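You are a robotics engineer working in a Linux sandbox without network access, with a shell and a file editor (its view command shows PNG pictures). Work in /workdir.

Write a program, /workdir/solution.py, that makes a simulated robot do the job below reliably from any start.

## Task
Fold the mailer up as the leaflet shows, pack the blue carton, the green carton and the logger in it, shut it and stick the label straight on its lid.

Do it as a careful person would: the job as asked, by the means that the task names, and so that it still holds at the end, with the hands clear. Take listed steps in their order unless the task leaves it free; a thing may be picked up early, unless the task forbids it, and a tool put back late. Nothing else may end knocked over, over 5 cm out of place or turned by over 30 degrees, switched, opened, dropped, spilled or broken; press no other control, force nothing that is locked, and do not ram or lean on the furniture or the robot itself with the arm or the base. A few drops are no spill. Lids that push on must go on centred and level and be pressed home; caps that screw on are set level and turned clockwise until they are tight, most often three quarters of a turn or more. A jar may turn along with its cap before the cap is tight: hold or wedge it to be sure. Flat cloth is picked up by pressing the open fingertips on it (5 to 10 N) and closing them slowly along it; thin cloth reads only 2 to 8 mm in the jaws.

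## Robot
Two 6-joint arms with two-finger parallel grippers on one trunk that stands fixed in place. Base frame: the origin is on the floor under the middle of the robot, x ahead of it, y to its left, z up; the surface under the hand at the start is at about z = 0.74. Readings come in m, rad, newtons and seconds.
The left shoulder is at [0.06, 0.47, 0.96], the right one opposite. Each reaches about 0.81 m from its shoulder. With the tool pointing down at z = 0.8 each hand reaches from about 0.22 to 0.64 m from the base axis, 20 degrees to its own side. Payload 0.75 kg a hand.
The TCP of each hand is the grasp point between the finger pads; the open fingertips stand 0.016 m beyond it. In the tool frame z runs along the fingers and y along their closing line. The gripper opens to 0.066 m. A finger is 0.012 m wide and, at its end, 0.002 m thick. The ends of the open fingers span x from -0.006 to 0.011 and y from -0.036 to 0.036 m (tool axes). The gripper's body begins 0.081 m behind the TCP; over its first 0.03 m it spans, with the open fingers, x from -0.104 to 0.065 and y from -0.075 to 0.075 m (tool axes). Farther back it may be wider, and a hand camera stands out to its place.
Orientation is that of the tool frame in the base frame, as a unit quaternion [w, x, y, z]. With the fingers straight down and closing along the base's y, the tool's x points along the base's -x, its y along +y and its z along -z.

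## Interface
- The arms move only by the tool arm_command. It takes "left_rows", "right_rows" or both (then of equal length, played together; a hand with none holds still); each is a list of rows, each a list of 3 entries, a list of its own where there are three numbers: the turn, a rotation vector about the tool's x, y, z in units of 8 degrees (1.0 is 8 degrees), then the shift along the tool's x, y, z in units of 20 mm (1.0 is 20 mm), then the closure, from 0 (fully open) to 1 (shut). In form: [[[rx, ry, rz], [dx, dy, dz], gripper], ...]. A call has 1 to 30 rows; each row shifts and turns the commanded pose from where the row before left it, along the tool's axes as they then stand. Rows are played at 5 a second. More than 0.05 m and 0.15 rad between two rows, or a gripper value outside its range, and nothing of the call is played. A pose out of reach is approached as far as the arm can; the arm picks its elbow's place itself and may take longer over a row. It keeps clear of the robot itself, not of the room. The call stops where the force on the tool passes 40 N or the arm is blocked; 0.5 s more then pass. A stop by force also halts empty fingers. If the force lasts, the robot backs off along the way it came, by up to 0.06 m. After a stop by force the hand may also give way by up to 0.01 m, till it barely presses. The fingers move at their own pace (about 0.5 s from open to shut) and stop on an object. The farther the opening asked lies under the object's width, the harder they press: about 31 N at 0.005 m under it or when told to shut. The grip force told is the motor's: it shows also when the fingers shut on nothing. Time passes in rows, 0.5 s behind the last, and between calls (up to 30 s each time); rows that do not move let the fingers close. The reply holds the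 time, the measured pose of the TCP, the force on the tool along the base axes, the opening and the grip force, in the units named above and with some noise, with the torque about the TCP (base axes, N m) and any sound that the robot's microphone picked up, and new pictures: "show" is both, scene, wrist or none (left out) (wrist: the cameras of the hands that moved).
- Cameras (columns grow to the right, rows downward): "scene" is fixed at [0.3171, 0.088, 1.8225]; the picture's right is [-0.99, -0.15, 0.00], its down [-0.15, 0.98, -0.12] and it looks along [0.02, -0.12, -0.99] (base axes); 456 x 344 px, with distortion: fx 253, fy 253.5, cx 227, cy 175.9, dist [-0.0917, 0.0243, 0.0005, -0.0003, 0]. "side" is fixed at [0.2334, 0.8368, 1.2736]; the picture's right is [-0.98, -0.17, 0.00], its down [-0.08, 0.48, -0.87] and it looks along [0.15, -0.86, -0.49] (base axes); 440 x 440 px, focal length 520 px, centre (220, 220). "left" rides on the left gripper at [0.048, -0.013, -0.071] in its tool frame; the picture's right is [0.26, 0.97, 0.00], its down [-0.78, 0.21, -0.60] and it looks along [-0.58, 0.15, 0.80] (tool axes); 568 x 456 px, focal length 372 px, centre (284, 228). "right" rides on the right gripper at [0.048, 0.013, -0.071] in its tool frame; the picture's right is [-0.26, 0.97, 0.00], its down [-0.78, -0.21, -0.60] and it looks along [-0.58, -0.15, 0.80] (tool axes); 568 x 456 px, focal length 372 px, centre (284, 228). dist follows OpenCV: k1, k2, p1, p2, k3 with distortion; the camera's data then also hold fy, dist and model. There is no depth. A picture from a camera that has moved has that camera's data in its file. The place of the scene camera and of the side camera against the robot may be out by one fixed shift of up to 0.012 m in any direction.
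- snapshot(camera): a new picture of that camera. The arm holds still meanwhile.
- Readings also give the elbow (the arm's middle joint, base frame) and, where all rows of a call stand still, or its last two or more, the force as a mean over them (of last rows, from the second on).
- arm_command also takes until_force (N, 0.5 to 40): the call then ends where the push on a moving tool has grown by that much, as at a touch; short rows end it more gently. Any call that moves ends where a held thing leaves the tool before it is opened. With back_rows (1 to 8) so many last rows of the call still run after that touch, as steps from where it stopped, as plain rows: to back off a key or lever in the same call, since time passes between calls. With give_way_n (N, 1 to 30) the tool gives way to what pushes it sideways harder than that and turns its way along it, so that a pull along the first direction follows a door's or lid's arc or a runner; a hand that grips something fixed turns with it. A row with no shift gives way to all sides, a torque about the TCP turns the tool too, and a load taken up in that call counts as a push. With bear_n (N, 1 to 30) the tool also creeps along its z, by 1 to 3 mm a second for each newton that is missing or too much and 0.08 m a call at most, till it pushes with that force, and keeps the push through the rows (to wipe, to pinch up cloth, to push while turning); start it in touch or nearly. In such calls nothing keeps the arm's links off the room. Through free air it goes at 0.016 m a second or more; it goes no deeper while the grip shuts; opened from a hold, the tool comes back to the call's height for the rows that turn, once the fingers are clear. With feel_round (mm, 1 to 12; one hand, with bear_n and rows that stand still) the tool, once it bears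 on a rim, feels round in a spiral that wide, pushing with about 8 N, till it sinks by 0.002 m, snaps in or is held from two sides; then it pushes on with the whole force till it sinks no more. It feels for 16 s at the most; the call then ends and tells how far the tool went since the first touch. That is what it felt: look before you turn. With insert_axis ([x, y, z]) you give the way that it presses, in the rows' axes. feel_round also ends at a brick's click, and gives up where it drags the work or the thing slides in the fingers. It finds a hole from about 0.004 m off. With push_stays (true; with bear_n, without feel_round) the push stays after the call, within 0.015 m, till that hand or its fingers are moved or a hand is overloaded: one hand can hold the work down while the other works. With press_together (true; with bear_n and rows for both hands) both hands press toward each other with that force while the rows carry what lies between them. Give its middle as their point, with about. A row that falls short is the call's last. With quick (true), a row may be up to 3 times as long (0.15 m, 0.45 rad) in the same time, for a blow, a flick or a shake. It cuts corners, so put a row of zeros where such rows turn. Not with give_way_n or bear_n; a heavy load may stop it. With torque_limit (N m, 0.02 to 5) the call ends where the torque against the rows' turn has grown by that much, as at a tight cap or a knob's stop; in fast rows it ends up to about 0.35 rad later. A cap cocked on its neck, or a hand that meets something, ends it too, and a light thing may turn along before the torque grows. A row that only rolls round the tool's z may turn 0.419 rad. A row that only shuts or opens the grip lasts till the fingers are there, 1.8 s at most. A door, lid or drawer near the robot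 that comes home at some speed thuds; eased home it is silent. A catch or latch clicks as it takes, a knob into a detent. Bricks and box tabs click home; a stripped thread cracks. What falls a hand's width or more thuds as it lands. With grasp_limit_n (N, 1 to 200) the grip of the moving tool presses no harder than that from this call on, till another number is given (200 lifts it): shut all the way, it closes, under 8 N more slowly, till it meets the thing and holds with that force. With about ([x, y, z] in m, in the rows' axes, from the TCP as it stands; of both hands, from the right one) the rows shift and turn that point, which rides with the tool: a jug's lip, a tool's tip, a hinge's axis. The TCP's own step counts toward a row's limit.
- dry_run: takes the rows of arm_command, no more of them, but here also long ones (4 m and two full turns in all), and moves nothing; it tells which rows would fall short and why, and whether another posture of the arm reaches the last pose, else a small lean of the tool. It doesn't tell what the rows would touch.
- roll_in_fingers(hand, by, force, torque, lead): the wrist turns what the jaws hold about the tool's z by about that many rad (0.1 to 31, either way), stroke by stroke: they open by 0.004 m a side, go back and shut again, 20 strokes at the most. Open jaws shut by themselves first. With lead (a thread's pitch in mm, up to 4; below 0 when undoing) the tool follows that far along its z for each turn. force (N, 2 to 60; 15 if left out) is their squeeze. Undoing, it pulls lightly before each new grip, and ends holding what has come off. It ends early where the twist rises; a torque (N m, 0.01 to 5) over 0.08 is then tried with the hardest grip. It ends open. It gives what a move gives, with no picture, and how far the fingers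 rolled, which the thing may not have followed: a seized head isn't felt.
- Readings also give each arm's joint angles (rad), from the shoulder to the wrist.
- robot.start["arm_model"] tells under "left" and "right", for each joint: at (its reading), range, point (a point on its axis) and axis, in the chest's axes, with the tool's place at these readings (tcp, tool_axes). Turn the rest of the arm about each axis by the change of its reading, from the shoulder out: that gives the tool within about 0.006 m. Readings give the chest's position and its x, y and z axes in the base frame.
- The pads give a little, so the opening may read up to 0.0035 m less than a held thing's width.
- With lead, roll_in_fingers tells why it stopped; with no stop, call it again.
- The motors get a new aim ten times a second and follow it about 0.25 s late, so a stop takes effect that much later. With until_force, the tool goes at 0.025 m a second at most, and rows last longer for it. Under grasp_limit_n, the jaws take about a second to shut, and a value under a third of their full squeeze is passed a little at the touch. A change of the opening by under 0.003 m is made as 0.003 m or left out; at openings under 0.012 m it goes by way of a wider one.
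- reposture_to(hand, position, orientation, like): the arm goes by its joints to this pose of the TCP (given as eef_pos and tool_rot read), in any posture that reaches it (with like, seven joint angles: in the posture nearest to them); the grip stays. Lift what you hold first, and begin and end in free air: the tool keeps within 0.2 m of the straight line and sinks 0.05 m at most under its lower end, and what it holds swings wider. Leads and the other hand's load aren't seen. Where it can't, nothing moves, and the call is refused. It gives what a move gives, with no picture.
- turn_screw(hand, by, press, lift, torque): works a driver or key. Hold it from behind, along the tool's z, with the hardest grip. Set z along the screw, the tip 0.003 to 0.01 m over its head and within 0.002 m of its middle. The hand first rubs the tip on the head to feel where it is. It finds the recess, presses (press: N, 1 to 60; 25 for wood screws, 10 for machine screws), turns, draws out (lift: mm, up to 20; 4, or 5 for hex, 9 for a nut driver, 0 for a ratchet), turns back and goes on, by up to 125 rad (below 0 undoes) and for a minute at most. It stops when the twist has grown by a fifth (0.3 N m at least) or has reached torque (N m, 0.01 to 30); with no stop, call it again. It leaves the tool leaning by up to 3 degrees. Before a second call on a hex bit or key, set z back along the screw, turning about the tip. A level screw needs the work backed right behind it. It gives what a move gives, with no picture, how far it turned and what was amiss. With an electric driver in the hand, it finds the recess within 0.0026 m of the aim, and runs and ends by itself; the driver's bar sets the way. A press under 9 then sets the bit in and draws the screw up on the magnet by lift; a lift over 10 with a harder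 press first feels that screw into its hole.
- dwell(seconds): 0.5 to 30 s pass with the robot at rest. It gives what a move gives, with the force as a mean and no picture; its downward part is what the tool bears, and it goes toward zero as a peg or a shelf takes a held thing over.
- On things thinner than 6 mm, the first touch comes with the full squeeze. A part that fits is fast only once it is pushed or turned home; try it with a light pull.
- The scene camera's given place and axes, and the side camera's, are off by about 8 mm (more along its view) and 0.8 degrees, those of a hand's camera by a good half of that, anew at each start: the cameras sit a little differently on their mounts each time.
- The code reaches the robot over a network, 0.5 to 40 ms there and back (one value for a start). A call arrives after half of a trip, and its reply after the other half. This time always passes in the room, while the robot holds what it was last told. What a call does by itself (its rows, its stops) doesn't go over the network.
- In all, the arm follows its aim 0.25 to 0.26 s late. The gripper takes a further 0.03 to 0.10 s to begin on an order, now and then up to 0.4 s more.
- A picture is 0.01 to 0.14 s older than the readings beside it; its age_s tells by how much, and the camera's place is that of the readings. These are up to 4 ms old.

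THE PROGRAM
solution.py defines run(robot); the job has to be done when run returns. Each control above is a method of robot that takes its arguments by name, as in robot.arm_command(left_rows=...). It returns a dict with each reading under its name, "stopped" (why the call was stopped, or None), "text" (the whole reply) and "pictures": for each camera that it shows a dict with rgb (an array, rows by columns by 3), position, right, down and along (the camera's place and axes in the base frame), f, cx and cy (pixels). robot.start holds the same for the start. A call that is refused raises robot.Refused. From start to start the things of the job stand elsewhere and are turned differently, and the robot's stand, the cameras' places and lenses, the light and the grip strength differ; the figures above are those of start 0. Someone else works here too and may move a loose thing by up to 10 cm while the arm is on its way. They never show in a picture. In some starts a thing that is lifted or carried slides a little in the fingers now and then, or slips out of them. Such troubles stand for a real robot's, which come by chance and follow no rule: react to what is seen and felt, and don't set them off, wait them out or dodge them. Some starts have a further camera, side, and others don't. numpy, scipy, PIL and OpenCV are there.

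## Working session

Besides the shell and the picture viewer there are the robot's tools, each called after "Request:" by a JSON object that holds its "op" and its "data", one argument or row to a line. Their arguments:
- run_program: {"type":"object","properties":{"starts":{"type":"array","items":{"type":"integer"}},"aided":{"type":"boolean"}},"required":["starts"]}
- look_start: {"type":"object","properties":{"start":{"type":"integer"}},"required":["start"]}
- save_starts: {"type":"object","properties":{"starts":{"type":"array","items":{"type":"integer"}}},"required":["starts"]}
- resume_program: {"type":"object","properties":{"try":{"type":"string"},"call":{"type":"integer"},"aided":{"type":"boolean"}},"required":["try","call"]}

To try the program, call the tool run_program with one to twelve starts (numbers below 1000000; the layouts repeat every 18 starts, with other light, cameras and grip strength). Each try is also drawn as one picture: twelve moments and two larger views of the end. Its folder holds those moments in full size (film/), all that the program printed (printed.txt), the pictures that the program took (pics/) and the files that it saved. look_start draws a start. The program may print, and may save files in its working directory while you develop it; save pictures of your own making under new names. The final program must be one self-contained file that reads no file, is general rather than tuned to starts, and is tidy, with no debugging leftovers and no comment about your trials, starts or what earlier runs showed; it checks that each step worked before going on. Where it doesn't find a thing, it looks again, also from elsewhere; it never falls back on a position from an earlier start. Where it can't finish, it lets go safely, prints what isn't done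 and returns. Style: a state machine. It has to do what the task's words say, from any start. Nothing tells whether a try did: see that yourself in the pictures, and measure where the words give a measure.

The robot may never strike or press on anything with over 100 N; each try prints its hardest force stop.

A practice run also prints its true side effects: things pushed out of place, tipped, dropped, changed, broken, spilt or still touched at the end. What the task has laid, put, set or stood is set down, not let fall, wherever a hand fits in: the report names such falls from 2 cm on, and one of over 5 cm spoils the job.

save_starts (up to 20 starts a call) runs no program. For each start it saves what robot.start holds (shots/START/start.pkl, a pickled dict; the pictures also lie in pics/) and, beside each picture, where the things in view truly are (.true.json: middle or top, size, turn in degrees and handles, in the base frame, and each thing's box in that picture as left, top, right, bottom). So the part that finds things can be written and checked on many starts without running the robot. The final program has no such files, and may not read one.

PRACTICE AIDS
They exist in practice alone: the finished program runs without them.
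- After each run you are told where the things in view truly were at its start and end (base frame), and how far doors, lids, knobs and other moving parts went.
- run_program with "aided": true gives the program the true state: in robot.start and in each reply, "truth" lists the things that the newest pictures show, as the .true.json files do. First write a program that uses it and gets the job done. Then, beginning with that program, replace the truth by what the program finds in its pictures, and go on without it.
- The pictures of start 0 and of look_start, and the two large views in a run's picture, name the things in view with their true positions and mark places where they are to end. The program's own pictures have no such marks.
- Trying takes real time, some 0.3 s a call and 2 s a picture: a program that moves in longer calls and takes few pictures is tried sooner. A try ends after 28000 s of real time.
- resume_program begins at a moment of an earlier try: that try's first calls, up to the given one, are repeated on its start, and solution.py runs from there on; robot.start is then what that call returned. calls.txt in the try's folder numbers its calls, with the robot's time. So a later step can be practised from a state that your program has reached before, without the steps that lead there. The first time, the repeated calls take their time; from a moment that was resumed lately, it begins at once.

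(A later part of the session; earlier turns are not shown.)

```bash
cd /workdir; cat dev/p5_job.py
```

```text
# ---------------------------------------------------------------- handling

class Hands(Body):
    """Moves in the mailer's frame, one hand holding it down; they can be rehearsed to choose its place."""

    def __init__(self, robot):
        super().__init__(robot)
        self.place = self.room = self.holder = self.rehearsed = None
        self.attempt = 0
        self.angles = {name: 0.0 for name in BLANK if name != 'floor'}

    def rolled(self, hand):
        return rolled(self.angles, hand)

    def rehearse(self, act):
        self.rehearsed = []
        act()
        poses, self.rehearsed, self.holder = self.rehearsed, None, None
        return poses

    def drive(self, ways, **options):
        if not self.move(ways, **options):
            raise Setback('a move was stopped')

    def go(self, hand, way, counter=0.7, **options):
        """Take a hand through poses in the mailer's frame, while the holding hand pushes back."""
        if self.rehearsed is not None:
            self.rehearsed += [(hand, pose) for pose in way]
            return
        ways = {hand: way}
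        if self.holder and self.holder[0] != hand:
            other, held = self.holder
            if any(pose.push[:2].any() for pose in way) or self.arms[other].push[:2].any():
                ways[other] = [held._replace(push=held.push - counter * pose.push * [1, 1, 0]) for pose in way]
        self.drive({name: [placed(pose, self.place) for pose in poses] for name, poses in ways.items()}, **options)

    def work(self, hand, way, step=0.006, **options):
        self.go(hand, way, touching=True, step=step, **options)

    def fly(self, goals):
        """Over everything on the table to poses in the base frame."""
        height = max(0.92, TABLE + folded(self.angles)[:, 2].max() + 0.05)
        for _ in range(2):
            if self.travel({hand: goal._replace(opening=0.0) if hand in self.loads else goal for hand, goal in goals.items()}, height):
                return
            if self.holder:
                break
            self.back_off()
        raise Setback('the way is blocked')

    def approach(self, goals):
        if self.rehearsed is None:
            self.fly({hand: placed(goal, self.place) for hand, goal in goals.items()})
        else:
            self.rehearsed += goals.items()

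    def hover(self, goals):
        """To poses over the mailer, and a last look at it from there."""
        def arrive():
            self.fly({hand: placed(goals[hand], self.place) if hand in goals else aside(hand) for hand in HANDS})

        if self.rehearsed is not None:
            self.rehearsed += goals.items()
            return
        arrive()
        if not self.confirm(goals):
            before = self.place
            self.inspect()
            if apart(before, self.place) > 0.012:
                raise Setback('the mailer has moved')
            arrive()

    def hold(self, hand, pose, force=16):
        self.go(hand, [shifted(pose, 0, 0, 11)])
        pressing = pose._replace(push=pose.push - force * Z)
        self.work(hand, [shifted(pose, 0, 0, 0), pressing], step=0.004)
        self.keep(hand, pressing)

    def keep(self, hand, pressing):
        self.holder = (hand, pressing)
        self.arms[hand].planted = self.rehearsed is None

    def release(self):
        (hand, held), self.holder = self.holder, None
        self.arms[hand].planted = False
        clear = shifted(held, 0, 0, 12)
        self.work(hand, [shifted(held, 0, 0, 0), clear, clear._replace(p=clear.p - 0.07 * clear.R[:, 2])], step=0.025)

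    def wait(self, seconds=6):
        """A bent crease takes its set within a few seconds."""
        if self.rehearsed is None:
            self.take(self.robot.dwell(seconds=seconds))

    def fingertip(self, hand, finger=0):
        """Where a fingertip is, in the terms of reach_to."""
        arm = self.arms[hand]
        p, R = arm.pose()
        tip = p + R @ mm(2.3, SIDE[hand] * finger * (arm.width * 500 + 1), TIP * 1000)
        return 1000 * (tip - origin(self.place)) @ rot(Z, self.place[2]) * [1, SIDE[hand], 1]

    def feel(self, hand, finger):
        return 0 if self.rehearsed is not None else self.fingertip(hand, finger)[2]

    def gauge(self, hand, low, high, trouble):
        """The opening in millimetres, which must lie within the bounds."""
        width = (low + high) / 2 if self.rehearsed is not None else self.arms[hand].width * 1000
        if not low <= width <= high:
            raise Setback(trouble)
        return width

    def back_off(self):
        """Ease off, open empty jaws a little and draw both hands back along their fingers."""
        self.holder = None
        self.loads = {hand: pose for hand, pose in self.loads.items() if self.arms[hand].width > pose.opening - 0.008}
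        ways = {}
        for hand, arm in self.arms.items():
            arm.planted = False
            p, R = arm.pose()
            eased = Pose(p, R, 0.0 if hand in self.loads else min(OPEN, arm.width + 0.012))
            clear = eased._replace(p=arm.raised(p - 0.04 * R[:, 2], R, p[2] + 0.07)) if p[2] < 0.95 else eased
            ways[hand] = [eased] * 3 + [clear]
        self.move(ways, touching=True, step=0.015, grasp_limit_n=200)

    def bring(self, acts, later=None):
        """Choose one of the acts, and move the mailer to where that is within reach and clear of the other things."""
        for _ in range(5):
            k, goal = self.room.choose([self.rehearse(act) for act in acts], self.place, self.angles,
                                       self.rehearse(later) if later else ())
            if goal is self.place or self.loads:
                break
            try:
                (self.drag if self.angles['front'] > 55 and self.angles['lid'] < 60 else self.slide)(goal)
            except Setback as setback:
                print(f'moving the mailer: {setback}')
                self.back_off()
            self.inspect()
        return acts[k]

    def easiest(self, choices, goal):
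        """Of several sets of poses, the one that fits best here and, as far as may be, at the goal."""
        return min(choices, key=lambda poses: max(0.2, *self.room.cost(list(poses.items()), [self.place, goal]) + [0.15, 0]))

    def slide(self, goal):
        """Press on the flat blank, or on the shut mailer's side walls, with both hands and slide it."""
        shut = self.angles['lid'] >= 60
        spots = [(0, 91, 59)] if shut else [(u, v, 3.3) for u in (50, 80, 20, 110, 150) for v in (80, 100, 120) if u < 110 or v < 120]
        tilts = [(22, 5, 0), (22, -6, 0), (12, -6, 0)]
        if goal[0] > self.place[0] + 0.01:     # a finger that is pushed tip first digs in
            tilts = [(18, -18, 0), (20, -12, 0)] + tilts[::-1]
        poses = self.easiest([{hand: reach_to(hand, spot, tilt) for hand in HANDS} for tilt in tilts for spot in spots], goal)
        self.hover({hand: shifted(pose, 0, 0, 80) for hand, pose in poses.items()})
        start, force = self.place, 9

        def at(hand, t, height=0, push=NO_PUSH):
            return placed(shifted(poses[hand], 0, 0, height), start + (goal - start) * t)._replace(push=push)

        self.drive({hand: [at(hand, 0, 11)] for hand in HANDS})
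        self.drive({hand: [at(hand, 0), at(hand, 0, 0, -force * Z)] for hand in HANDS}, step=0.004, touching=True)
        ways = {hand: at(hand, 1).p - at(hand, 0).p for hand in HANDS}
        pulls = {hand: 0.5 * force * unit(way) for hand, way in ways.items()}
        length = max(map(np.linalg.norm, ways.values()))
        for t in np.minimum(1, np.r_[0.003, 0.007, np.arange(0.014, length + 0.02, 0.012)] / length):
            self.drive({hand: [at(hand, t, 0, pulls[hand] - force * Z)] for hand in HANDS}, step=0.005, touching=True)
            for hand, arm in self.arms.items():
                pull = (pulls[hand] + 0.5 * arm.burden()) * [1, 1, 0]
                pulls[hand] = pull * min(1, 0.9 * force / np.linalg.norm(pull))
        self.place = goal
        self.drive({hand: [at(hand, 1, 0, -force * Z), at(hand, 1), at(hand, 1, 70)] for hand in HANDS}, touching=True)

    def drag(self, goal):
        """Pinch the front wall and lead the mailer by it."""
        c, s = cos_sin(self.angles['front'])
        low = 39 if all(map(self.rolled, HANDS)) else 33

        def grip(hand, out=0, opening=30, lift=0):
            at = (-54 - (low + out) * c, 45, 1.4 + (low + out) * s + lift)
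            return reach_to(hand, at, (8, (90 - self.angles['front']) / 2, 90), opening)

        hand, = self.easiest([{hand: grip(hand)} for hand in HANDS], goal)
        self.hover({hand: grip(hand, 55)})
        self.go(hand, [grip(hand)], step=0.012)
        self.work(hand, [grip(hand, 0, 0)], rest=3)
        self.gauge(hand, 0.7, 6, 'the front wall is not between the fingers')
        self.drive({hand: [placed(grip(hand, 0, 0, 1.5), self.place + (goal - self.place) * t) for t in np.linspace(0, 1, 5)]},
                   step=0.01, rest=2)
        self.place = goal
        self.work(hand, [grip(hand, 0, 0), grip(hand)], rest=2)
        self.go(hand, [grip(hand, 60)])


def aside(hand):
    """Drawn back over the robot's own stand, out of the scene camera's way."""
    return placed(reach_to(hand, (145, 235, 250), (0, 0, 80), 66), (0, 0, 0))


def lid_point(lid, along, tuck=0, beyond=0, off=0):
    """(u, z) of a point on the lid, or beyond its far crease on the tuck flap, and off its outer face."""
    c, s = cos_sin(lid)
    point = np.array([54 - along * s, 56.3 + along * c])
    c, s = cos_sin(lid + tuck)
    return point + beyond * np.array([-s, c]) + off * np.array([c, s])


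UPRIGHT = np.array([88.5, 86.7])     # lower end walls block an inner wall with their ears, higher ones with their edges


class Folding(Hands):
    """The acts that fold the mailer."""

    def pry(self, edge, outward, top, squeeze, press, across, hand):
        """Plant one finger on the card, close the other on its edge and tip the hand, so that the panel stays raised."""
        spin, finger = (0, -1) if outward[1] else (90, -outward[0])
        at = (*(np.array(edge) - 61 * np.array(outward)), 2.5)

        def pose(lean, width=66, order=66, force=press, lift=0, across=0):
            return reach_to(hand, np.add(at, lift * Z), (lean * outward[1], -lean * outward[0], spin), width, finger,
                            (0, -across, -force))._replace(opening=order / 1000)

        self.hover({hand: pose(0, force=0, lift=75)})
        self.go(hand, [pose(5.5, force=0, lift=14)])
        self.work(hand, [pose(5.5, force=force, lift=3.7) for force in (0, 12)], step=0.004)
        table = self.feel(hand, -finger)
        self.work(hand, [pose(5.5, force=0, lift=6), pose(0, force=0, lift=4), pose(0, force=0), pose(0, force=12)], step=0.004)
        skim = np.degrees((np.clip(self.feel(hand, finger) - table, 2, 3.4) - 0.35) / 61)     # the free fingertip just clears the table
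        level = skim - 0.5
        self.work(hand, [pose(level), pose(level, 62.5, 62.5)], rest=1)
        level += np.clip(skim - np.degrees((self.feel(hand, finger) - self.feel(hand, -finger)) / 64.5), -0.5, 0.7)
        self.work(hand, [pose(level, 62.5, 62.5), pose(level, 60.5, 52)], rest=4, grasp_limit_n=squeeze + (0, -2, 2)[self.attempt % 3])
        width = self.gauge(hand, 55, 65, 'the finger missed the edge')
        way = [pose(level - t, width - 7 * (1 - cos_sin(t)[0]), 46, across=across) for t in (1, 2, 3, 4, 7, top / 2, top + self.attempt)]
        self.work(hand, way, turn=0.04, rest=15)
        eased = way[-1]._replace(push=way[-1].push / 2)
        opened = eased._replace(opening=OPEN)
        self.work(hand, [eased, opened], rest=1)
        self.work(hand, [shifted(opened, 0, 0, 0), shifted(opened, 0, 0, 70)], step=0.025, grasp_limit_n=200)

    def raise_front(self, hand):
        """Sweep the pried front wall up and past upright with a finger's pad."""
        other, start = OTHER[hand], np.clip(self.angles['front'], 12, 70)
        holder = reach_to(other, (20, 58, 3), (0, 0, 0), 66)

        def pad(u, z, push=(0, 0, 0)):
            return reach_to(hand, (u, 70, z), (25, 7, 90), 66, -1, push)

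        def on_edge(angle):
            c, s = cos_sin(angle)
            return pad(-51 - 54.8 * c, 7 + 54.8 * max(0, s - 0.34) * (0.9 if angle < 50 else 0.8), (5, 0, 2 * (angle > 25)))

        def on_face(angle):
            c, s = cos_sin(angle)
            return pad(-54 - 40 * c - 1.4 * s, 1.4 + 40 * s - 1.4 * c + 3 * (angle > 100), (3 * s, 0, 3 * c))

        self.hover({hand: pad(-118, 90), other: shifted(holder, 0, 0, 100)})
        self.hold(other, holder)
        self.go(hand, [pad(-118, 40), pad(-116, 7)])
        self.work(hand, [shifted(on_edge(start), 0, 0, 0)] + [on_edge(a) for a in (start, 32, 42, 55) if a >= start], step=0.004)
        self.work(hand, [on_face(a) for a in (70, 80, 90, 100, 110, 118, 125, 131, 137)])
        self.wait()
        self.go(hand, [pad(-54, 45), pad(-78, 45), pad(-82, 100)])
        self.release()

    def raise_back(self, hand):
        """Carry the lid over by the side edge of its tuck flap; the back wall goes with it."""
        other, start = OTHER[hand], self.angles['back']

        def edge(angle, out=0, push=0):
            radius, v, lean, swing = (np.interp(angle, (0, 8, 25, 60, 90, 120, 142), row) for row in (
                (186, 186, 184, 182, 176, 170, 165), (74, 66, 54, 52, 52, 52, 52),
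                (42, 50, 62, 62, 58, 45, 35), (0, 0, 0, -8, -15, -18, -20)))
            c, s = cos_sin(angle)
            return reach_to(hand, (54 + radius * c, v + out, 1.4 + radius * s), (lean, 0, 0, swing), 66, 1, (0, -push, 0))

        def sweep(*angles):
            self.work(hand, [edge(a, push=np.interp(a, (8, 30), (2, 0))) for a in angles], step=0.015)

        def under(v, z, push=(0, 0, 0)):
            return reach_to(hand, (240, v, z), (42, 0, 0), 66, 1, push)

        beside = reach_to(other, (-10, 185, 3), (10, 0, -90), 66)
        if start < 25:
            floor = reach_to(other, (-5, 30, 3), (15, 0, -90), 30)
            self.hover({hand: under(92, 90), other: shifted(floor, 0, 0, 110)})
            self.hold(other, floor)
            self.go(hand, [under(92, 10)])
            self.work(hand, [under(90, 2), under(90, 1, (0, 0, -3))], step=0.002)
            z = np.clip(self.feel(hand, 1), -1.5, 4) + 1
            self.work(hand, [under(90, z), under(74, z), under(74, z, (0, -2, 0))], step=0.004)
            sweep(4, 8, 16, 25, 36, 48, 60, 70, 78)
            self.wait(4)
            sweep(66, 54, 42, 30)
            self.release()
            self.go(other, [shifted(floor, 0, 20 * SIDE[other], 110), shifted(beside, 0, 0, 110)])
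        else:
            self.hover({hand: shifted(edge(start - 12, 110), 0, 0, 40), other: shifted(beside, 0, 0, 110)})
            self.go(hand, [edge(start - 12, 70), edge(start - 12)])
        self.hold(other, beside)
        sweep(*(a for a in (40, 50, 60, 70, 80, 90, 100, 110, 120, 130, 141) if a > start - 12))
        self.wait()
        sweep(130, 118, 106, 94, 82, 70, 64)
        self.go(hand, [shifted(edge(64, 138), 0, 0, 20)])
        self.release()

    def fold_ear(self, wall, hand):
        """Push an ear round past its place with a fingertip."""
        back = wall == 'back'
        sign, other = (1 if back else -1), OTHER[hand]
        c, s = cos_sin(self.angles[wall])
        inward, hinge = np.array([-sign * s, 0, c]), np.array([sign * (54 + 24 * c), 92.4, 1.4 + 24 * s])

        def finger(angle, out=0, up=0):
            c, s = cos_sin(angle)
            at = hinge + np.interp(angle, (0, 90, 150), (41, 38, 34)) * (c * Y + s * inward) + \
                np.interp(angle, (0, 90), (2, 6)) * (s * Y - c * inward) + [0, out, up]
            if not back:
                return reach_to(hand, at, (10, np.interp(angle, (0, 60), (-6, 0)), 90), 0, 1)
            tilt = (np.interp(angle, (25, 60, 90), (30, 16, 12)), np.interp(angle, (0, 30, 60, 100), (0, 4, 12, 17)), 90)
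            return reach_to(hand, at, tilt, np.interp(angle, (40, 90), (66, 30)), 1)

        first, peak = (-22, 136) if back else (-50, 132)
        holder = reach_to(other, (-7, 112, 3), (0, 19, 0), 66)
        self.hover({other: shifted(holder, 0, 0, 110), hand: finger(first, 45 if back else 10, 90)})
        self.hold(other, holder)
        self.go(hand, [finger(first, 45, 15), finger(first, 20)] if back else [finger(first, 10)])
        peak += 5 * self.attempt
        self.work(hand, [finger(a) for a in (*range(first, 30, 13), *range(30, peak - 3, 8), peak)], step=0.012)
        self.wait()
        self.work(hand, [finger(a) for a in (120, 105, 90, 75, 58)], step=0.012)
        self.go(hand, [finger(58, 30, 45), finger(58, 35, 80)])
        self.release()

    def raise_side(self, hand):
        """Slip a finger under the pried side flap and lift it."""
        other = OTHER[hand]

        def under(v, z, push=0):
            return reach_to(hand, (-6, v, z), (32, 0, 0), 66, 1, (0, -push, 0))

        def lift(angle):
            c, s = cos_sin(angle)
            radius = np.interp(angle, (0, 20, 60, 90), (107, 106, 98, 95))
            inward, upward = np.interp(angle, (20, 50), (2, 0)), np.interp(angle, (0, 10), (0, 1.4))
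            return reach_to(hand, (-6, 95.8 + radius * c + 1.4 * s, radius * s),
                            (np.interp(angle, (20, 70), (32, 22)), np.interp(angle, (20, 70), (0, 10)), 0),
                            np.interp(angle, (50, 90), (66, 35)), 1, (0, -inward * c - upward * s, upward * c - inward * s))

        holder = reach_to(other, (-10, 45, 3), (0, 3, -90), 40)
        self.hover({other: shifted(holder, 0, 0, 110), hand: under(218, 90)})
        self.hold(other, holder)
        self.go(hand, [under(218, 12)])
        self.work(hand, [under(218, 4), under(204, 4, 1)], step=0.003)
        self.work(hand, [lift(a) for a in (4, 8, 14, 20, 30, 40, 50, 60, 70, 80, 90, 96)])
        self.wait(5)
        self.go(hand, [reach_to(hand, (-6, v, z), (22, 10, 0), 35, 1)
                       for v, z in ((130, 88), (170, 70), (190, 75), (235, 85), (235, 140))], step=0.012)
        self.release()

    def hold_ears(self, hand, goals):
        """Press on the upper edges of one side's ears till the end walls are seen to stand nearly upright."""
        def on_ears(angles, force, v, lift=0):
            tips = []
            for sign, angle, along in zip((-1, 1), angles, (41, 28)):
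                c, s = cos_sin(angle)
                height = 37 + (49.6 - along) * 0.596
                tips.append(np.array([sign * (54 + height * c - along * s), 1.4 + height * s + along * c]))
            (u, z), span = (tips[0] + tips[1]) / 2, tips[1] - tips[0]
            return reach_to(hand, (u, v, z + lift), (20, 0, -85, np.degrees(np.arctan2(span[1], span[0]))),
                            np.linalg.norm(span) - 2, 0, (0, -0.15 * force, -force))

        start, aim = np.array([self.angles['front'], self.angles['back']]), UPRIGHT + 3
        first = (98, 95, 96.5)[self.attempt % 3]
        self.hover({hand: on_ears(start, 0, first + 1, 70)})
        self.go(hand, [on_ears(start, 0, first + 1, 8)])
        self.work(hand, [on_ears(start + (aim - start) * share, force, v) for share, force, v in (
            (0, 3, first), (0, 4, 85), (0.1, 10, 85), (0.4, 15, 85), (0.8, 18, 85), (1, 18, 85))], step=0.003, rest=1)
        for allowed in (2, 2.8, 3.5):
            self.keep(hand, on_ears(aim, 18, 85))
            lack = UPRIGHT - self.end_walls(OTHER[hand]) if self.rehearsed is None else np.zeros(2)
            if np.abs(lack).max() < allowed:
                return self.approach(goals)
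            if lack.max() > 8 or allowed > 3:
                raise Setback('the front and back walls do not come upright')
            aim = aim + np.clip(lack, -3.5, 3.5)
            self.work(hand, [on_ears(aim, 18, 85)], step=0.02, rest=1)

    def hold_wall(self, hand, goals):
        """Hover with one hand over its finished side wall, then hold the mailer down there."""
        holder = reach_to(hand, (-20, 94, 60), (38, 0, 90), 40)
        self.hover({hand: shifted(holder, 0, 16 * SIDE[hand], 72), **goals})
        self.hold(hand, holder, 18)

    def roll_side(self, hand):
        """Stand a side wall up, roll its inner wall over the ears and pinch the two together."""
        other = OTHER[hand]

        def outside(v, z, push=0):
            return reach_to(hand, (-16, v, z), (30, 10, 0), 52, -1, (0, -push, 0))

        def over(angle):
            c, s = cos_sin(angle)
            radius = np.interp(angle, (0, 90, 120, 160), (38, 38, 40, 43))
            v = np.interp(angle, (20, 100), (95.8, 89.2)) - radius * s + 2.4 * c
            z = np.interp(angle, (20, 100), (62, 56)) + radius * c + 2.4 * s
            lean = np.interp(angle, (70, 90, 120, 150, 160), (30, 25, 10, -4, -10))
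            backing = np.interp(angle, (60, 85), (103, 98)) + max(0, -np.tan(np.radians(lean))) * (57 - z)
            opening = np.clip((backing - v) / cos_sin(lean)[0] - 2, 0, 66) if angle > 55 else 52
            push = (0, -3 * max(c, 0) - np.interp(angle, (60, 90, 130), (0, 1.5, 0)), -3 * s - np.interp(angle, (120, 150), (0, 2)))
            return reach_to(hand, (np.interp(angle, (90, 150), (-16, -9)), v, z),
                            (lean, np.interp(angle, (0, 60, 90, 120), (10, 13, 17, 24)), 0), opening, -1, push)

        def pinch(v, z, width, order, force=0):
            return reach_to(hand, (-9, v, z), (-10, 24, 0), width, 1, (0, 0, -force))._replace(opening=order / 1000)

        def behind(v, z, lean, push=0):
            return reach_to(hand, (-16, v, z), (lean, 17, 0), 66, 1, (0, -push, 0))

        hooked = self.angles[hand + ' top'] + self.angles[hand + ' inner'] > 50
        hold, self.clicks = self.hold_wall if self.rolled(other) else self.hold_ears, 0
        if hooked:
            hold(other, {hand: behind(165, 100, 40)})
            self.go(hand, [behind(165, 50, 40), behind(150, 30, 40)])
            self.work(hand, [behind(128, 35, 40, 1), behind(112, 42, 33, 2), behind(100, 45, 25, 2)])
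        else:
            hold(other, {hand: outside(190, 120)})
            self.go(hand, [outside(190, 100), outside(185, 62)])
            self.work(hand, [outside(150, 90), outside(125, 94, 2)], step=0.008)
        self.work(hand, [over(a) for a in (0, 15, 30, 45, *range(60, 161, 10)) if a >= 80 * hooked], counter=0.6)
        self.work(hand, [pinch(*row) for row in ((104, 21, 28, 26), (103, 20, 23, 18), (102, 19, 17, 10), (101, 18, 11, 0))], rest=3)
        self.work(hand, [pinch(102, 18, 12, 0), pinch(102, 16, 12, 0, 18)], rest=3, grasp_limit_n=10)
        self.work(hand, [pinch(*row) for row in ((102, 16, 12, 12, 5), (104, 16, 16, 16, 2), (108, 20, 30, 30), (108, 24, 66, 66))],
                  grasp_limit_n=200)
        if self.clicks and not self.rolled(other):     # an ear may cling to the finger on it, so hold the floor down while that lifts
            self.work(hand, [pinch(108, 14, 66, 66), pinch(108, 14, 66, 66, 18)], step=0.004)
            self.release()
            self.work(hand, [pinch(108, 24, 66, 66)])
        self.work(hand, [behind(104, 45, 25), behind(114, 44, 33), behind(132, 38, 40), behind(158, 42, 40), behind(165, 100, 40)], step=0.012)
        if self.holder:
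            self.release()

    def lock_side(self, hand):
        """Press on a rolled wall's top till its tabs click into the floor."""
        def top(z, force=0):
            return reach_to(hand, (-12, 91, z), (10, 10, 90), 0, 0, (0, 0, -force))

        self.hover({hand: top(110)})
        self.go(hand, [top(67)])
        self.work(hand, [top(58), top(58, 22 + 2 * self.attempt)], step=0.003, rest=2)
        self.work(hand, [top(58), top(120)], step=0.025)

    def fold_wing(self, hand):
        """Pinch a wing of the upright lid and turn it about its crease."""
        name = hand + ' wing'
        R, t = panel_poses({**self.angles, name: 0})['lid']
        hinge, axis = R @ BLANK[name][1] + t, R @ BLANK[name][2]
        lid = self.angles['back'] + self.angles['lid'] - 90

        def grip(angle, opening=0, up=0):
            u, z = lid_point(lid, 68 + up)
            return turned(reach_to(hand, (u, 113.4, z), (12, 0, 90, lid), opening), hinge, rot(axis, angle))

        start = np.clip(self.angles[name], 0, 90)
        self.hold_wall(OTHER[hand], {hand: grip(start, 40, 60)})
        self.go(hand, [grip(start, 40)], step=0.015)
        self.work(hand, [grip(start)], rest=3)
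        self.gauge(hand, 0.7, 6, 'the wing is not between the fingers')
        self.work(hand, [grip(a) for a in np.linspace(start, 152 + 4 * self.attempt, 11)], step=0.025)
        self.wait()
        self.work(hand, [grip(a) for a in (130, 115, 100, 84)] + [grip(84, 25)], step=0.025, rest=2)
        self.go(hand, [grip(84, 25, 60)])
        self.release()

    def fold_tuck(self, hand):
        """Pinch the tuck flap and bend it over, while the lid leans back to make room for the hand."""
        def grip(lid, tuck, opening=0, beyond=22, push=0):
            u, z = lid_point(lid, 105.4, tuck, beyond)
            return reach_to(hand, (u, 25, z), (18, 0, 90, lid + tuck), opening, 0, (push, 0, 0))

        lid, tuck = self.angles['back'] + self.angles['lid'] - 90, self.angles['tuck']
        self.hold_wall(OTHER[hand], {hand: grip(lid, tuck, 44, 80)})
        self.go(hand, [grip(lid, tuck, 44)], step=0.015)
        self.work(hand, [grip(lid, tuck)], rest=3)
        self.gauge(hand, 0.7, 6, 'the tuck flap is not between the fingers')
        self.work(hand, [grip(lid + (-33 - lid) * t ** 1.2, tuck + (96 - tuck) * t, push=min(4, 8 * t))
                         for t in np.linspace(0, 1, 7)[1:]], step=0.012)
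        self.wait()
        self.work(hand, [grip(-25, 80), grip(-12, 54), grip(-12, 54, 25)], step=0.015, rest=2)
        self.go(hand, [grip(-12, 54, 25, 75)])
        self.release()

    def shut_lid(self, hand):
        """Lead the lid down with a finger on the tuck flap, squeeze the flap in behind the front wall, and press the lid home."""
        def astride(lid, tuck, on_tuck=0, on_lid=0, squeeze=True, off=0):
            near, far = lid_point(lid, 105.4, tuck, 33, 1.4 + off), lid_point(lid, 80, off=1.4)
            span = far - near
            push = -on_tuck * np.array(cos_sin(lid + tuck)) - on_lid * np.array(cos_sin(lid))
            swing, opening = (np.degrees(np.arctan2(span[1], span[0])), np.linalg.norm(span) - 2) if squeeze else (0, 55)
            return reach_to(hand, (near[0], 25, near[1]), (10, 0, 90, swing), opening, -1, (push[0], 0, push[1]))

        def on_lid(lid, swing, force, off=0):
            (u, z), (c, s) = lid_point(lid, 80, off=1.4 + off), cos_sin(lid)
            return reach_to(hand, (u, 25, z), (10, 0, 90, swing), 50, 1, (-force * c, 0, -force * s))

        lid, tuck = self.angles['back'] + self.angles['lid'] - 90, np.clip(self.angles['tuck'], 45, 80)
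        self.hold_wall(OTHER[hand], {hand: astride(lid, tuck, squeeze=False, off=35)})
        self.go(hand, [astride(lid, tuck, squeeze=False, off=8)])
        self.work(hand, [astride(lid + (52 - lid) * t, tuck + (max(tuck, 66) - tuck) * t, 3, squeeze=False)
                         for t in np.linspace(0.2, 1, 5)], step=0.007)
        self.work(hand, [astride(*row) for row in ((52, 72, 4), (52, 80, 5), (52, 90, 5, 1), (53, 102, 6, 2), (55, 114, 6, 3),
                                                   (59, 114, 6, 3), (63, 113, 6, 3), (68, 110, 6, 3))], step=0.005, rest=2)
        self.work(hand, [on_lid(*row) for row in ((68, 38, 3), (68, 10, 3), (75, 5, 4), (83, 0, 4), (90, 0, 5), (91, 0, 8))], step=0.005)
        self.wait()
        self.work(hand, [on_lid(90, 0, 0), on_lid(90, 0, 0, 80)], step=0.02)
        self.release()
```

```bash
cd /workdir; cat dev/p6_run.py
```

```text
# ---------------------------------------------------------------- packing and labelling

BERTHS = {'blue carton': 1, 'green carton': -1, 'logger': 0}     # left, right and between them
LABEL_AT = (1.3, -20, 57)
STIFF, BITE = 30, 14     # the label's end that stays straight, and how much of it the pads take
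STATIONS = ((0.38, 0.35), (0.3, 0.46), (0.5, 0.42), (0.48, 0.18), (0.3, 0.18))     # where a hand's camera searches its side


def relative(thing, to):
    return Thing((thing.p - to.p) @ to.R, to.R.T @ thing.R)


def absolute(thing, to):
    return Thing(to.p + to.R @ thing.p, to.R @ thing.R)


def carrying(held, p, R, opening=0.0):
    """The hand's pose that brings a held thing to a position, in millimetres, and an orientation."""
    R = R @ held.R.T
    return Pose(mm(*p) - R @ held.p, R, opening / 1000)


def item_grip(size):
    """Where an item sits in the hand that takes it by its long sides, leaning back."""
    depth = 9 if size[2] < 19 else 11 if size[2] < 25 else 13
    return relative(Thing(np.zeros(3), np.eye(3)), reach_to('left', (0, 0, size[2] / 2 - depth), (0, 15, 180)))


def label_tool(pitch, turn):
    """The hand's orientation to the label, with its pads pitched down and its fingers turned in the pads' plane."""
    pads = rot(Y, pitch)
    return frame(pads @ rot(Z, turn) @ X, -pads @ Z)


def pinch_label(label, pitch, turn, opening, back=0, up=0, ahead=0):
    """The hand astride the label's free end, its pads pitched down; as it closes, the lower pad rises and bends the end up."""
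    pads, R = rot(Y, pitch), label_tool(pitch, turn)
    gap = max(opening - 2, 0)
    below = np.clip((pads @ [BITE, 0, gap])[2] - 1, 0, 7)
    c, s = cos_sin(max(0, pitch - np.degrees(np.arctan2(gap, BITE))))
    tip = mm(STIFF * (1 - c) - LABEL[0] / 2 + ahead, 0, STIFF * s - below + up) + pads @ mm(BITE, 0, 0)
    return Pose(label.p + label.R @ (tip - R @ mm(2.3, opening / 2, TIP * 1000 + back)), label.R @ R, opening / 1000)


class Packing(Folding):
    """The acts that fill and label the mailer."""

    def __init__(self, robot):
        super().__init__(robot)
        self.things, self.sizes = {}, dict(ITEMS, label=LABEL)
        self.grip = self.label_at = None

    def aim_camera(self, hand, target, distance, tilt):
        arm = self.arms[hand]
        R = reach_to(hand, (0, 0, 0), tilt).R
        p = target - R @ (arm.mount[0] @ unit([0, -0.2, 1]) * distance + arm.mount[1])
        return Pose(arm.raised(p, R, 0.86), R, OPEN)

    def watch(self, hand, at, distance):
        """A pose in the mailer's frame from which the hand's camera looks at a point from the side."""
        R = reach_to(hand, at, (28, -16, 92)).R
        mount = self.arms[hand].mount
        return Pose(mm(*at) - R @ (mount[0] @ unit([0, -0.25, 1]) * distance + mount[1]), R, OPEN)

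    def spot(self, name, picture):
        """Note where the label or an item lies, if the picture shows it."""
        found = find_label(picture) if name == 'label' else find_item(picture, name)
        if found:
            self.things[name], self.sizes[name] = found
        return bool(found)

    def search(self, name, hand):
        """Look for a thing where it was last seen, then all over this hand's side of the table, then over the other."""
        stations = [(hand, self.things[name].p)] if name in self.things else []
        stations += [(side, np.array([x, SIDE[side] * y, TABLE + 0.04])) for side in (hand, OTHER[hand]) for x, y in STATIONS]
        for side, target in stations:
            self.fly({side: self.aim_camera(side, target, 0.33, (-5, 0, 65)), OTHER[side]: aside(OTHER[side])})
            if self.spot(name, self.look(side)):
                return
        raise Trouble(f'the {name} is nowhere to be seen')

    def cramped(self, pose):
        """By how much a hand comes too near the robot's stand."""
        return 0.008 - self.room.gap(hand_points(pose.opening) @ pose.R.T + pose.p, False).min()

    def nudge(self, name, by):
        """Put two fingertips behind an item and push it so many millimetres away from the robot's stand."""
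        hand, item, size = 'left', self.things[name], np.array(self.sizes[name])
        behind = np.min((size[:2] / 2 + 12) / np.maximum(np.abs(item.R[0, :2]), 0.01))
        start = placed(reach_to(hand, (-behind, 0, BOARD[2] + 7), (0, -22, 0), 20), (*item.p[:2], 0))
        self.fly({hand: shifted(start, 30, 0, 100)})
        self.drive({hand: [shifted(start, 20, 0, 60), shifted(start, 0, 0, 26), start,
                           shifted(start, by + 7, 0, 0), shifted(start, by, 0, 0), shifted(start, by, 0, 70)]}, step=0.005)
        self.things[name] = item._replace(p=item.p + mm(by, 0, 0))

    def fetch(self, name):
        """Hover over an item till it is seen to lie where it was expected, then grip it and lift it."""
        hand = 'left'

        def grips(lift, opening):
            item = self.things[name]
            return [carrying(item_grip(self.sizes[name]), 1000 * item.p + lift * Z, item.R @ rot(Z, half), opening) for half in (0, 180)]

        def grip(lift, opening):
            return min(grips(lift, opening), key=lambda pose: np.linalg.norm(pose.R - chosen.R))

        for _ in range(6):
            chosen = min(grips(0, 60), key=lambda pose: max(0, self.arms[hand].strain(pose.p, pose.R)) + 20 * max(0, self.cramped(pose)))
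            self.fly({hand: grip(85, 66), OTHER[hand]: aside(OTHER[hand])})
            if not self.spot(name, self.look(hand)):
                self.search(name, hand)
            elif np.linalg.norm(grip(0, 60).p - chosen.p) < 0.012 and np.linalg.norm(grip(0, 60).R - chosen.R) < 0.3:
                lack = next((by for by in range(0, 80, 4) if self.cramped(shifted(grip(0, 60), by, 0, 0)) <= 0), 80)
                if lack == 0:
                    break
                self.nudge(name, lack + 6)
        else:
            raise Setback(f'the {name} cannot be gripped where it lies')
        width = self.sizes[name][1]
        self.drive({hand: [grip(30, width + 18)]})
        self.drive({hand: [grip(0, width + 18)]}, step=0.006)
        self.drive({hand: [grip(0, 0)]}, touching=True, rest=3)
        self.gauge(hand, width - 5, width + 2, f'the {name} is not between the fingers')
        self.loads[hand] = grip(0, width)
        self.drive({hand: [grip(30, 0)]}, step=0.01)

    def sight_held(self, hand, name, held, camera, shifts, turns):
        """Where a carried thing sits in the hand."""
        tool, near = Thing(*self.arms[hand].pose()), camera == hand
        size = np.subtract(self.sizes[name], 1.3 * near)     # from so near, rounded edges make it look smaller
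        thing, share = fit_box([self.look(camera)], name, size, absolute(held, tool), shifts, turns, (70, 40) * near + (24, 14, 8, 5, 3))
        if share < 0.3:
            self.put_back()
            raise Setback(f'the {name} is not seen to sit in the fingers')
        return relative(thing, tool)

    def pack(self, name):
        """Carry an item over and lower it to the floor; by a side wall the hand leans in, to keep its finger off the wall."""
        hand, side = 'left', BERTHS[name]
        if self.rehearsed is None and hand not in self.loads:
            self.fetch(name)
        _, width, height = self.sizes[name]
        held, R = item_grip(self.sizes[name]), rot(X, 12 * side)

        def at(lift, opening=0, u=1):
            return carrying(held, np.array([u, 33 * side or -2.5, CARD * 1000 + lift]) + R @ [0, side * width / 2, height / 2], R, opening)

        self.hover({hand: at(95, u=-20), 'right': self.watch('right', (0, -20, 40), 0.38)})
        self.go(hand, [at(72)], step=0.012)
        self.gauge(hand, width - 5, width + 2, f'the {name} has slipped out of the fingers')
        if self.rehearsed is None:
            held = self.sight_held(hand, name, held, hand, (10, 1, 4), (0.5, 6, 1))
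        self.go(hand, [at(66), at(36)], step=0.008)
        for lift in (22, 10, 0):
            self.work(hand, [at(lift)], step=0.003, rest=1)
            if self.rehearsed is None and self.arms[hand].pose()[0][2] > self.arms[hand].aimed()[0][2] + 0.006:
                lift += 5
                break
        self.work(hand, [at(lift), at(lift, width + 6)], rest=3)
        if self.rehearsed is None:
            del self.loads[hand]
        self.go(hand, [at(lift + 25, width + 6)], step=0.008)
        self.go(hand, [at(60, width + 6, -4), at(105, width + 6, -22)])

    def label_grip(self):
        """The flattest pitch of the pads, and their turn, with which the hand gets at the label."""
        def cost(grip):
            poses = [pinch_label(self.things['label'], *grip, *row) for row in rows]
            gap = min(self.room.gap(hand_points(pose.opening) @ pose.R.T + pose.p, False).min() for pose in poses)
            strain = self.arms['right'].strain(np.array([pose.p for pose in poses]), np.array([pose.R for pose in poses])).max()
            return max(0.4, (0.014 - gap) / 0.01, strain) + grip[0] / 60 + abs(grip[1]) / 150

        rows = [(66, 30, up) for up in (45, 28, 12, 0)] + [(66,), (34,), (22,)] + [(0, 0, up) for up in range(0, 106, 21)]
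        return min(((pitch, turn) for pitch in range(52, 73, 2) for turn in range(-30, 31, 5)), key=cost)

    def peel_label(self):
        """Pinch the label's free end and draw it off the feeder."""
        hand, ahead = 'right', (-1.5, 0.5, -3.5, 2, -1.5)[self.attempt]

        def pinch(opening, back=0, up=0):
            return pinch_label(self.things['label'], *self.grip, opening, back, up, ahead)

        for _ in range(4):
            before, self.grip = self.things['label'], self.label_grip()
            self.fly({hand: pinch(66, 30, 45), OTHER[hand]: aside(OTHER[hand])})
            if not self.spot('label', self.look(hand)):
                self.search('label', hand)
            elif np.linalg.norm(self.things['label'].p - before.p) < 0.012:
                break
        else:
            raise Setback('the label is not seen from close by')
        self.drive({hand: [pinch(66, 30, 12)]}, step=0.012)
        self.spot('label', self.look(hand))
        self.drive({hand: [pinch(66, 30), pinch(66)]}, step=0.006)
        self.drive({hand: [pinch(opening) for opening in (*range(62, 5, -4), 0)]}, touching=True, rest=4)
        if self.arms[hand].width > 0.004:
            self.drive({hand: [pinch(opening) for opening in (22, 34, 66)] + [pinch(66, 30), pinch(66, 30, 45)]}, step=0.008, touching=True)
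            raise Setback("the label's end has not come flat between the pads")
        self.loads[hand] = pinch(0)
        self.drive({hand: [pinch(0, 0, up) for up in (10, 25, 50, 105)]}, step=0.006, touching=True)

    def stick_label(self):
        """Set the label's far edge on the lid, lay the rest down, and draw the finger out from under it."""
        hand, other, pitch = 'right', 'left', 48
        (u, v, z), half, limp = LABEL_AT, LABEL[0] / 2, LABEL[0] - STIFF
        if self.rehearsed is None and hand not in self.loads:
            self.peel_label()
        tool = label_tool(pitch, self.grip[1])
        hanging = tool.T @ rot(Y, pitch + 5)
        held = Thing(mm(2.3, 0, TIP * 1000) + hanging @ mm(half - BITE, 0, 0), hanging)

        def edge(lift, ahead=0, opening=0):
            slope = rot(Y, np.degrees(np.arcsin(-(tool @ held.R)[2, 0])))
            at = np.array([u + half + ahead, v, z + lift]) - half * slope @ X - opening / 2 * tool[:, 1]
            return carrying(held, at, slope, opening)

        def laid(height, back=0, opening=0):
            c, s = cos_sin(pitch + 6)
            return edge(height - limp * s, limp * c - np.sqrt((limp - 0.6) ** 2 - height ** 2) - back, opening)

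        def press(lift):
            return reach_to(other, (u + 28, v, z + 1 + lift), (42, -18 + min(0, self.grip[1]) / 4, 60), 0)

        self.hover({hand: edge(30), other: self.watch(other, (u + 20, v, z + 15), 0.27)})
        for lift in (12, 5):
            if self.rehearsed is None:
                held = self.sight_held(hand, 'label', held, other, (6, 3, 1.5), (1.5, 2, 3))
            self.go(hand, [edge(lift)], step=0.006)
        self.work(hand, [edge(0)] + [laid(height) for height in (42, 34, 25, 16, 8, 1)], step=0.002)
        if self.rehearsed is None:
            del self.loads[hand]
        self.go(other, [press(60)])
        self.hold(other, press(0), 8)
        self.work(hand, [laid(1, 0, 14)], rest=2)
        self.work(hand, [laid(0, 28, 14)], step=0.003)
        self.go(hand, [shifted(laid(0, 33, 14), 0, 0, 50)])
        self.release()

    def smooth_label(self, hand):
        """Press the label down all over."""
        u, v, _ = self.label_at

        def dab(across, opening, lift, force=0):
            at = (u, SIDE[hand] * (v + across), LABEL_AT[2] + 1.5 + lift)
            return reach_to(hand, at, (22, 0, 90), opening, 0, (0, 0, -force))

        self.hover({hand: dab(0, 12, 60)})
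        for across, opening in ((0, 12), (0, 64), (-19, 64), (-19, 12), (19, 12), (19, 64)):
            self.go(hand, [dab(across, opening, 8)], rest=1)
            self.work(hand, [dab(across, opening, *row) for row in ((0, 0), (0, 7), (0, 7), (0, 0), (8, 0))], step=0.004)
        self.go(hand, [dab(19, 64, 60)])
        self.smoothed = self.rehearsed is None

    def put_back(self):
        """Set whatever a hand carries down where it was taken."""
        for hand, pose in list(self.loads.items()):
            self.fly({hand: shifted(pose, 0, 0, 60)})
            self.drive({hand: [shifted(pose, 0, 0, 2)._replace(opening=0.0)]}, step=0.006, touching=True)
            opened = shifted(pose, 0, 0, 2)._replace(opening=pose.opening + 0.016)
            del self.loads[hand]
            self.drive({hand: [opened] * 3 + [shifted(opened, 0, 0, 70)]}, step=0.012, touching=True)


# ---------------------------------------------------------------- the job

State = namedtuple('State', 'name acts done outcomes tries later audible', defaults=[[{}], 4, None, False])
SURVEY = ((60, 90, 0.30, (0, 0, 0)), (30, 110, 0.24, (10, -20, -35)), (70, 60, 0.30, (18, -8, 80)),
          (40, 60, 0.25, (45, -25, 0)), (20, 100, 0.24, (5, -20, 115)))


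class Job(Packing):
    """The states of the job, and the looking that tells whether each is reached."""

    def __init__(self, robot):
        super().__init__(robot)
        self.pictures, self.smoothed = [], False

    def find_blank(self):
        """Look for the flat blank from above, with the hands drawn back, or else spread wide."""
        for goal in (aside, lambda hand: shifted(aside(hand), 100, 300 * SIDE[hand], 0)):
            self.fly({hand: goal(hand) for hand in HANDS})
            picture = self.look('scene')
            place, score = find_flat_blank(picture)
            if score > 0.5:
                return place, picture
        raise Setback('the flat mailer is not to be seen')

    def calibrate_on_blank(self):
        """Calibrate the arms and the cameras on pictures of the blank, and return these."""
        place, picture = self.find_blank()
        pictures = [picture] + [self.look(name) for name in self.fixed if name != 'scene']
        for hand in HANDS:
            for u, v, distance, tilt in SURVEY:
                target = placed(reach_to(hand, (u, v, -16), (0, 0, 0)), place).p
                self.fly({hand: self.aim_camera(hand, target, distance + 0.02 * self.attempt, tilt)})
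                pictures.append(self.look(hand))
            self.fly({hand: aside(hand)})
        if apart(place, self.find_blank()[0]) > 0.012:
            raise Setback('the mailer has moved')
        self.place = calibrate(self, pictures, place)
        self.pictures = pictures + [dict(prepare(self.robot.start['pictures'][name]), name=name) for name in self.fixed]
        for picture in self.pictures:
            picture['pose'] = self.fixed.get(picture['name']) or self.arms[picture['name']].camera(picture['q'])

    def survey(self):
        """Find the mailer, the items and the label, and map what stands on the table."""
        if self.place is None:
            self.calibrate_on_blank()
        for name in (*ITEMS, 'label'):
            self.search(name, 'right' if name == 'label' else 'left')
        self.room = Room(self.arms, find_taken(self.pictures, self.things['green carton']), self.things['label'])
        self.grip = self.label_grip()

    def inspect(self, outcomes=({},)):
        """Measure the mailer's place and creases; where the pictures do not bear the result out, look again from elsewhere."""
        for distance, tilt in ((0.36, (11, 5, 65)), (0.44, (0, 0, 40)), (0.42, (5, -8, 100))):
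            targets = {hand: reach_to(hand, (20, 70 if self.angles[hand + ' outer'] < 60 else 25, 20), (0, 0, 0)) for hand in HANDS}
            self.fly({hand: self.aim_camera(hand, placed(targets[hand], self.place).p, distance, tilt) for hand in HANDS})
            self.pictures = [self.look(name) for name in (*HANDS, 'scene')]
            place, angles, wrong = find_mailer(self.pictures, self.place, self.angles, outcomes)
            moved, self.place = apart(place, self.place), place
            if wrong < 0.2 and moved < 0.05:
                self.angles = angles
                return
        raise Trouble('the mailer does not look as it should')

    def confirm(self, hands):
        """Whether the mailer seems to lie where it was last seen."""
        pictures = [self.look(name) for name in (*hands, 'scene')[:2]]
        place, _, poses = fit_mailer(pictures, self.place, self.angles, [], (20, 12, 6, 3))
        return apart(place, self.place) < 0.006 and mismatch(pictures, poses, self.angles) < 0.3

    def end_walls(self, hand):
        """The angles of the front and the back wall, as one hand sees them while the other holds them."""
        self.fly({hand: self.aim_camera(hand, origin(self.place) + mm(0, 0, 20), 0.36, (11, 5, 65))})
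        pictures = [self.look(hand), self.look('scene')]
        poses = [seen_from(self.place, picture['pose']) for picture in pictures]
        guesses = [{**self.angles, 'front': a, 'back': b} for a in range(72, 93, 4) for b in range(72, 93, 4)]
        angles = fit_mailer(pictures, self.place, max(guesses, key=partial(likeness, pictures, poses)), ['front', 'back', 'lid'], (12, 6, 3, 3))[1]
        return np.array([angles['front'], angles['back']])

    def edge_height(self, name):
        R, t = panel_poses(self.angles)[name]
        return 1000 * (BLANK[name][3] @ R.T + t)[:, 2].max() - CARD * 500

    def packed(self, name):
        return not self.loads and shows_inside(self.pictures[:2], self.place, name)

    def labelled(self):
        """Whether the label lies on the lid, straight and within its edges."""
        mailer = Thing(origin(self.place), rot(Z, self.place[2]))
        label, share = fit_box(self.pictures[:2], 'label', LABEL, absolute(Thing(mm(*LABEL_AT), np.eye(3)), mailer), (10, 10, 1), (0, 0, 6))
        label = relative(label, mailer)
        self.label_at = 1000 * label.p
        return share > 0.45 and abs(label.R[1, 0]) < 0.14 and abs(label.p[0]) < 0.015

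    def states(self):
        def bend(title, acts, name, least, expected):
            """The more often a crease has been worked, the less is asked of it."""
            outcomes = [{name: angle} for angle in (expected, *range(0, 118 if expected > 78 else 93, 6))]
            return State(title, acts, lambda: self.angles[name] >= least - 2 * self.attempt, outcomes)

        def pry(title, acts, name):
            return bend(title, acts, name, 0, 15)._replace(done=lambda: self.edge_height(name) >= (11 if name == 'front' else 7), tries=7)

        def either(act, *arguments):
            return [partial(act, *arguments, hand) for hand in HANDS]

        def roll(hand, first):
            upright = {'front': 88, 'back': 86, hand + ' outer': 90, hand + ' top': 84, hand + ' inner': 96,
                       **{f'{side} {wall} ear': 84 if first and side != hand else 90 for side in HANDS for wall in ('front', 'back')}}
            sprung = [{hand + ' outer': a, hand + ' top': b, hand + ' inner': b + 14} for a in range(30, 91, 10) for b in range(0, 64, 7)]
            return [State(f'roll the {hand} inner wall in', [partial(self.roll_side, hand)], partial(self.rolled, hand),
                          [upright] + sprung, 6, audible=True),
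                    State(f'lock the {hand} side wall', [partial(self.lock_side, hand)], lambda: self.clicks >= 2 or self.attempt > 2)]

        bent = [{'tuck': 52, 'lid': -10}] + [{'lid': a, 'tuck': b} for a in range(-24, 25, 8) for b in range(10, 91, 10)]
        shut = [{'lid': 90, 'tuck': 88, 'left wing': 89, 'right wing': 89}]
        shut += [{'lid': a, 'tuck': b} for a in range(-20, 76, 7) for b in (55, 70, 85)]
        return [
            State('survey the table', [self.survey], lambda: self.room is not None),
            *(pry(f'pry the {hand} side flap', [partial(self.pry, (0, 210.6), (0, 1), 36, 10, 18, 0, hand)], hand + ' inner') for hand in HANDS),
            pry('pry the front wall', either(self.pry, (-108.8, 75), (-1, 0), 38, 10, 18, 0), 'front'),
            bend('raise the front wall', either(self.raise_front), 'front', 68, 76),
            pry('pry the tuck flap', either(self.pry, (263, 40), (1, 0), 25, 11, 24, 3), 'tuck'),
            bend('raise the back wall', either(self.raise_back), 'back', 68, 77),
            *(bend(f'fold the {hand} {wall} ear in', [partial(self.fold_ear, wall, hand)], f'{hand} {wall} ear', 70, 79)
              for hand in HANDS for wall in ('back', 'front')),
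            *(bend(f'raise the {hand} side wall', [partial(self.raise_side, hand)], hand + ' outer', 28, 43) for hand in HANDS[::-1]),
            *roll('left', True), *roll('right', False),
            *(State(f'pack the {name}', [partial(self.pack, name)], partial(self.packed, name), tries=5) for name in ITEMS),
            *(bend(f'fold the {hand} wing in', [partial(self.fold_wing, hand)], hand + ' wing', 76, 85) for hand in HANDS),
            bend('bend the tuck flap', either(self.fold_tuck), 'tuck', 42, 52)._replace(outcomes=bent),
            State('shut the lid', either(self.shut_lid), lambda: self.angles['lid'] > 85, shut, later=self.stick_label),
            State('stick the label on', [self.stick_label], self.labelled, tries=5),
            State('smooth the label', either(self.smooth_label), lambda: self.labelled() and self.smoothed, tries=2)]

    def achieve(self, state):
        """Act and look, till the state's goal is seen to hold."""
        self.attempt = 0
        while not state.done():
            if self.attempt == state.tries:
                raise Trouble(f'it did not work in {state.tries} attempts')
            if self.attempt:
                print(f'{state.name}: attempt {self.attempt + 1}')
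            outcomes = [{}, *state.outcomes]
            try:
                (self.bring(state.acts, state.later) if self.room else state.acts[0])()
                outcomes = state.outcomes
            except Setback as setback:
                print(f'{state.name}: {setback}')
                self.back_off()
            if self.room:
                self.inspect(state.outcomes[:1] if state.audible and self.clicks else outcomes)
            self.attempt += 1

    def work_through(self):
        """Go through the states in order; return the names of those that are not done."""
        states = self.states()
        for k, state in enumerate(states):
            try:
                self.achieve(state)
            except Exception as trouble:
                print(f'could not {state.name}: {trouble}')
                return [state.name for state in states[k:]]
        return []

    def finish(self):
        """Let go of everything and draw the hands back."""
        for step in (self.back_off, self.put_back, lambda: self.fly({hand: aside(hand) for hand in HANDS})):
            try:
                step()
            except Setback as trouble:
                print(f'while drawing back: {trouble}')
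```

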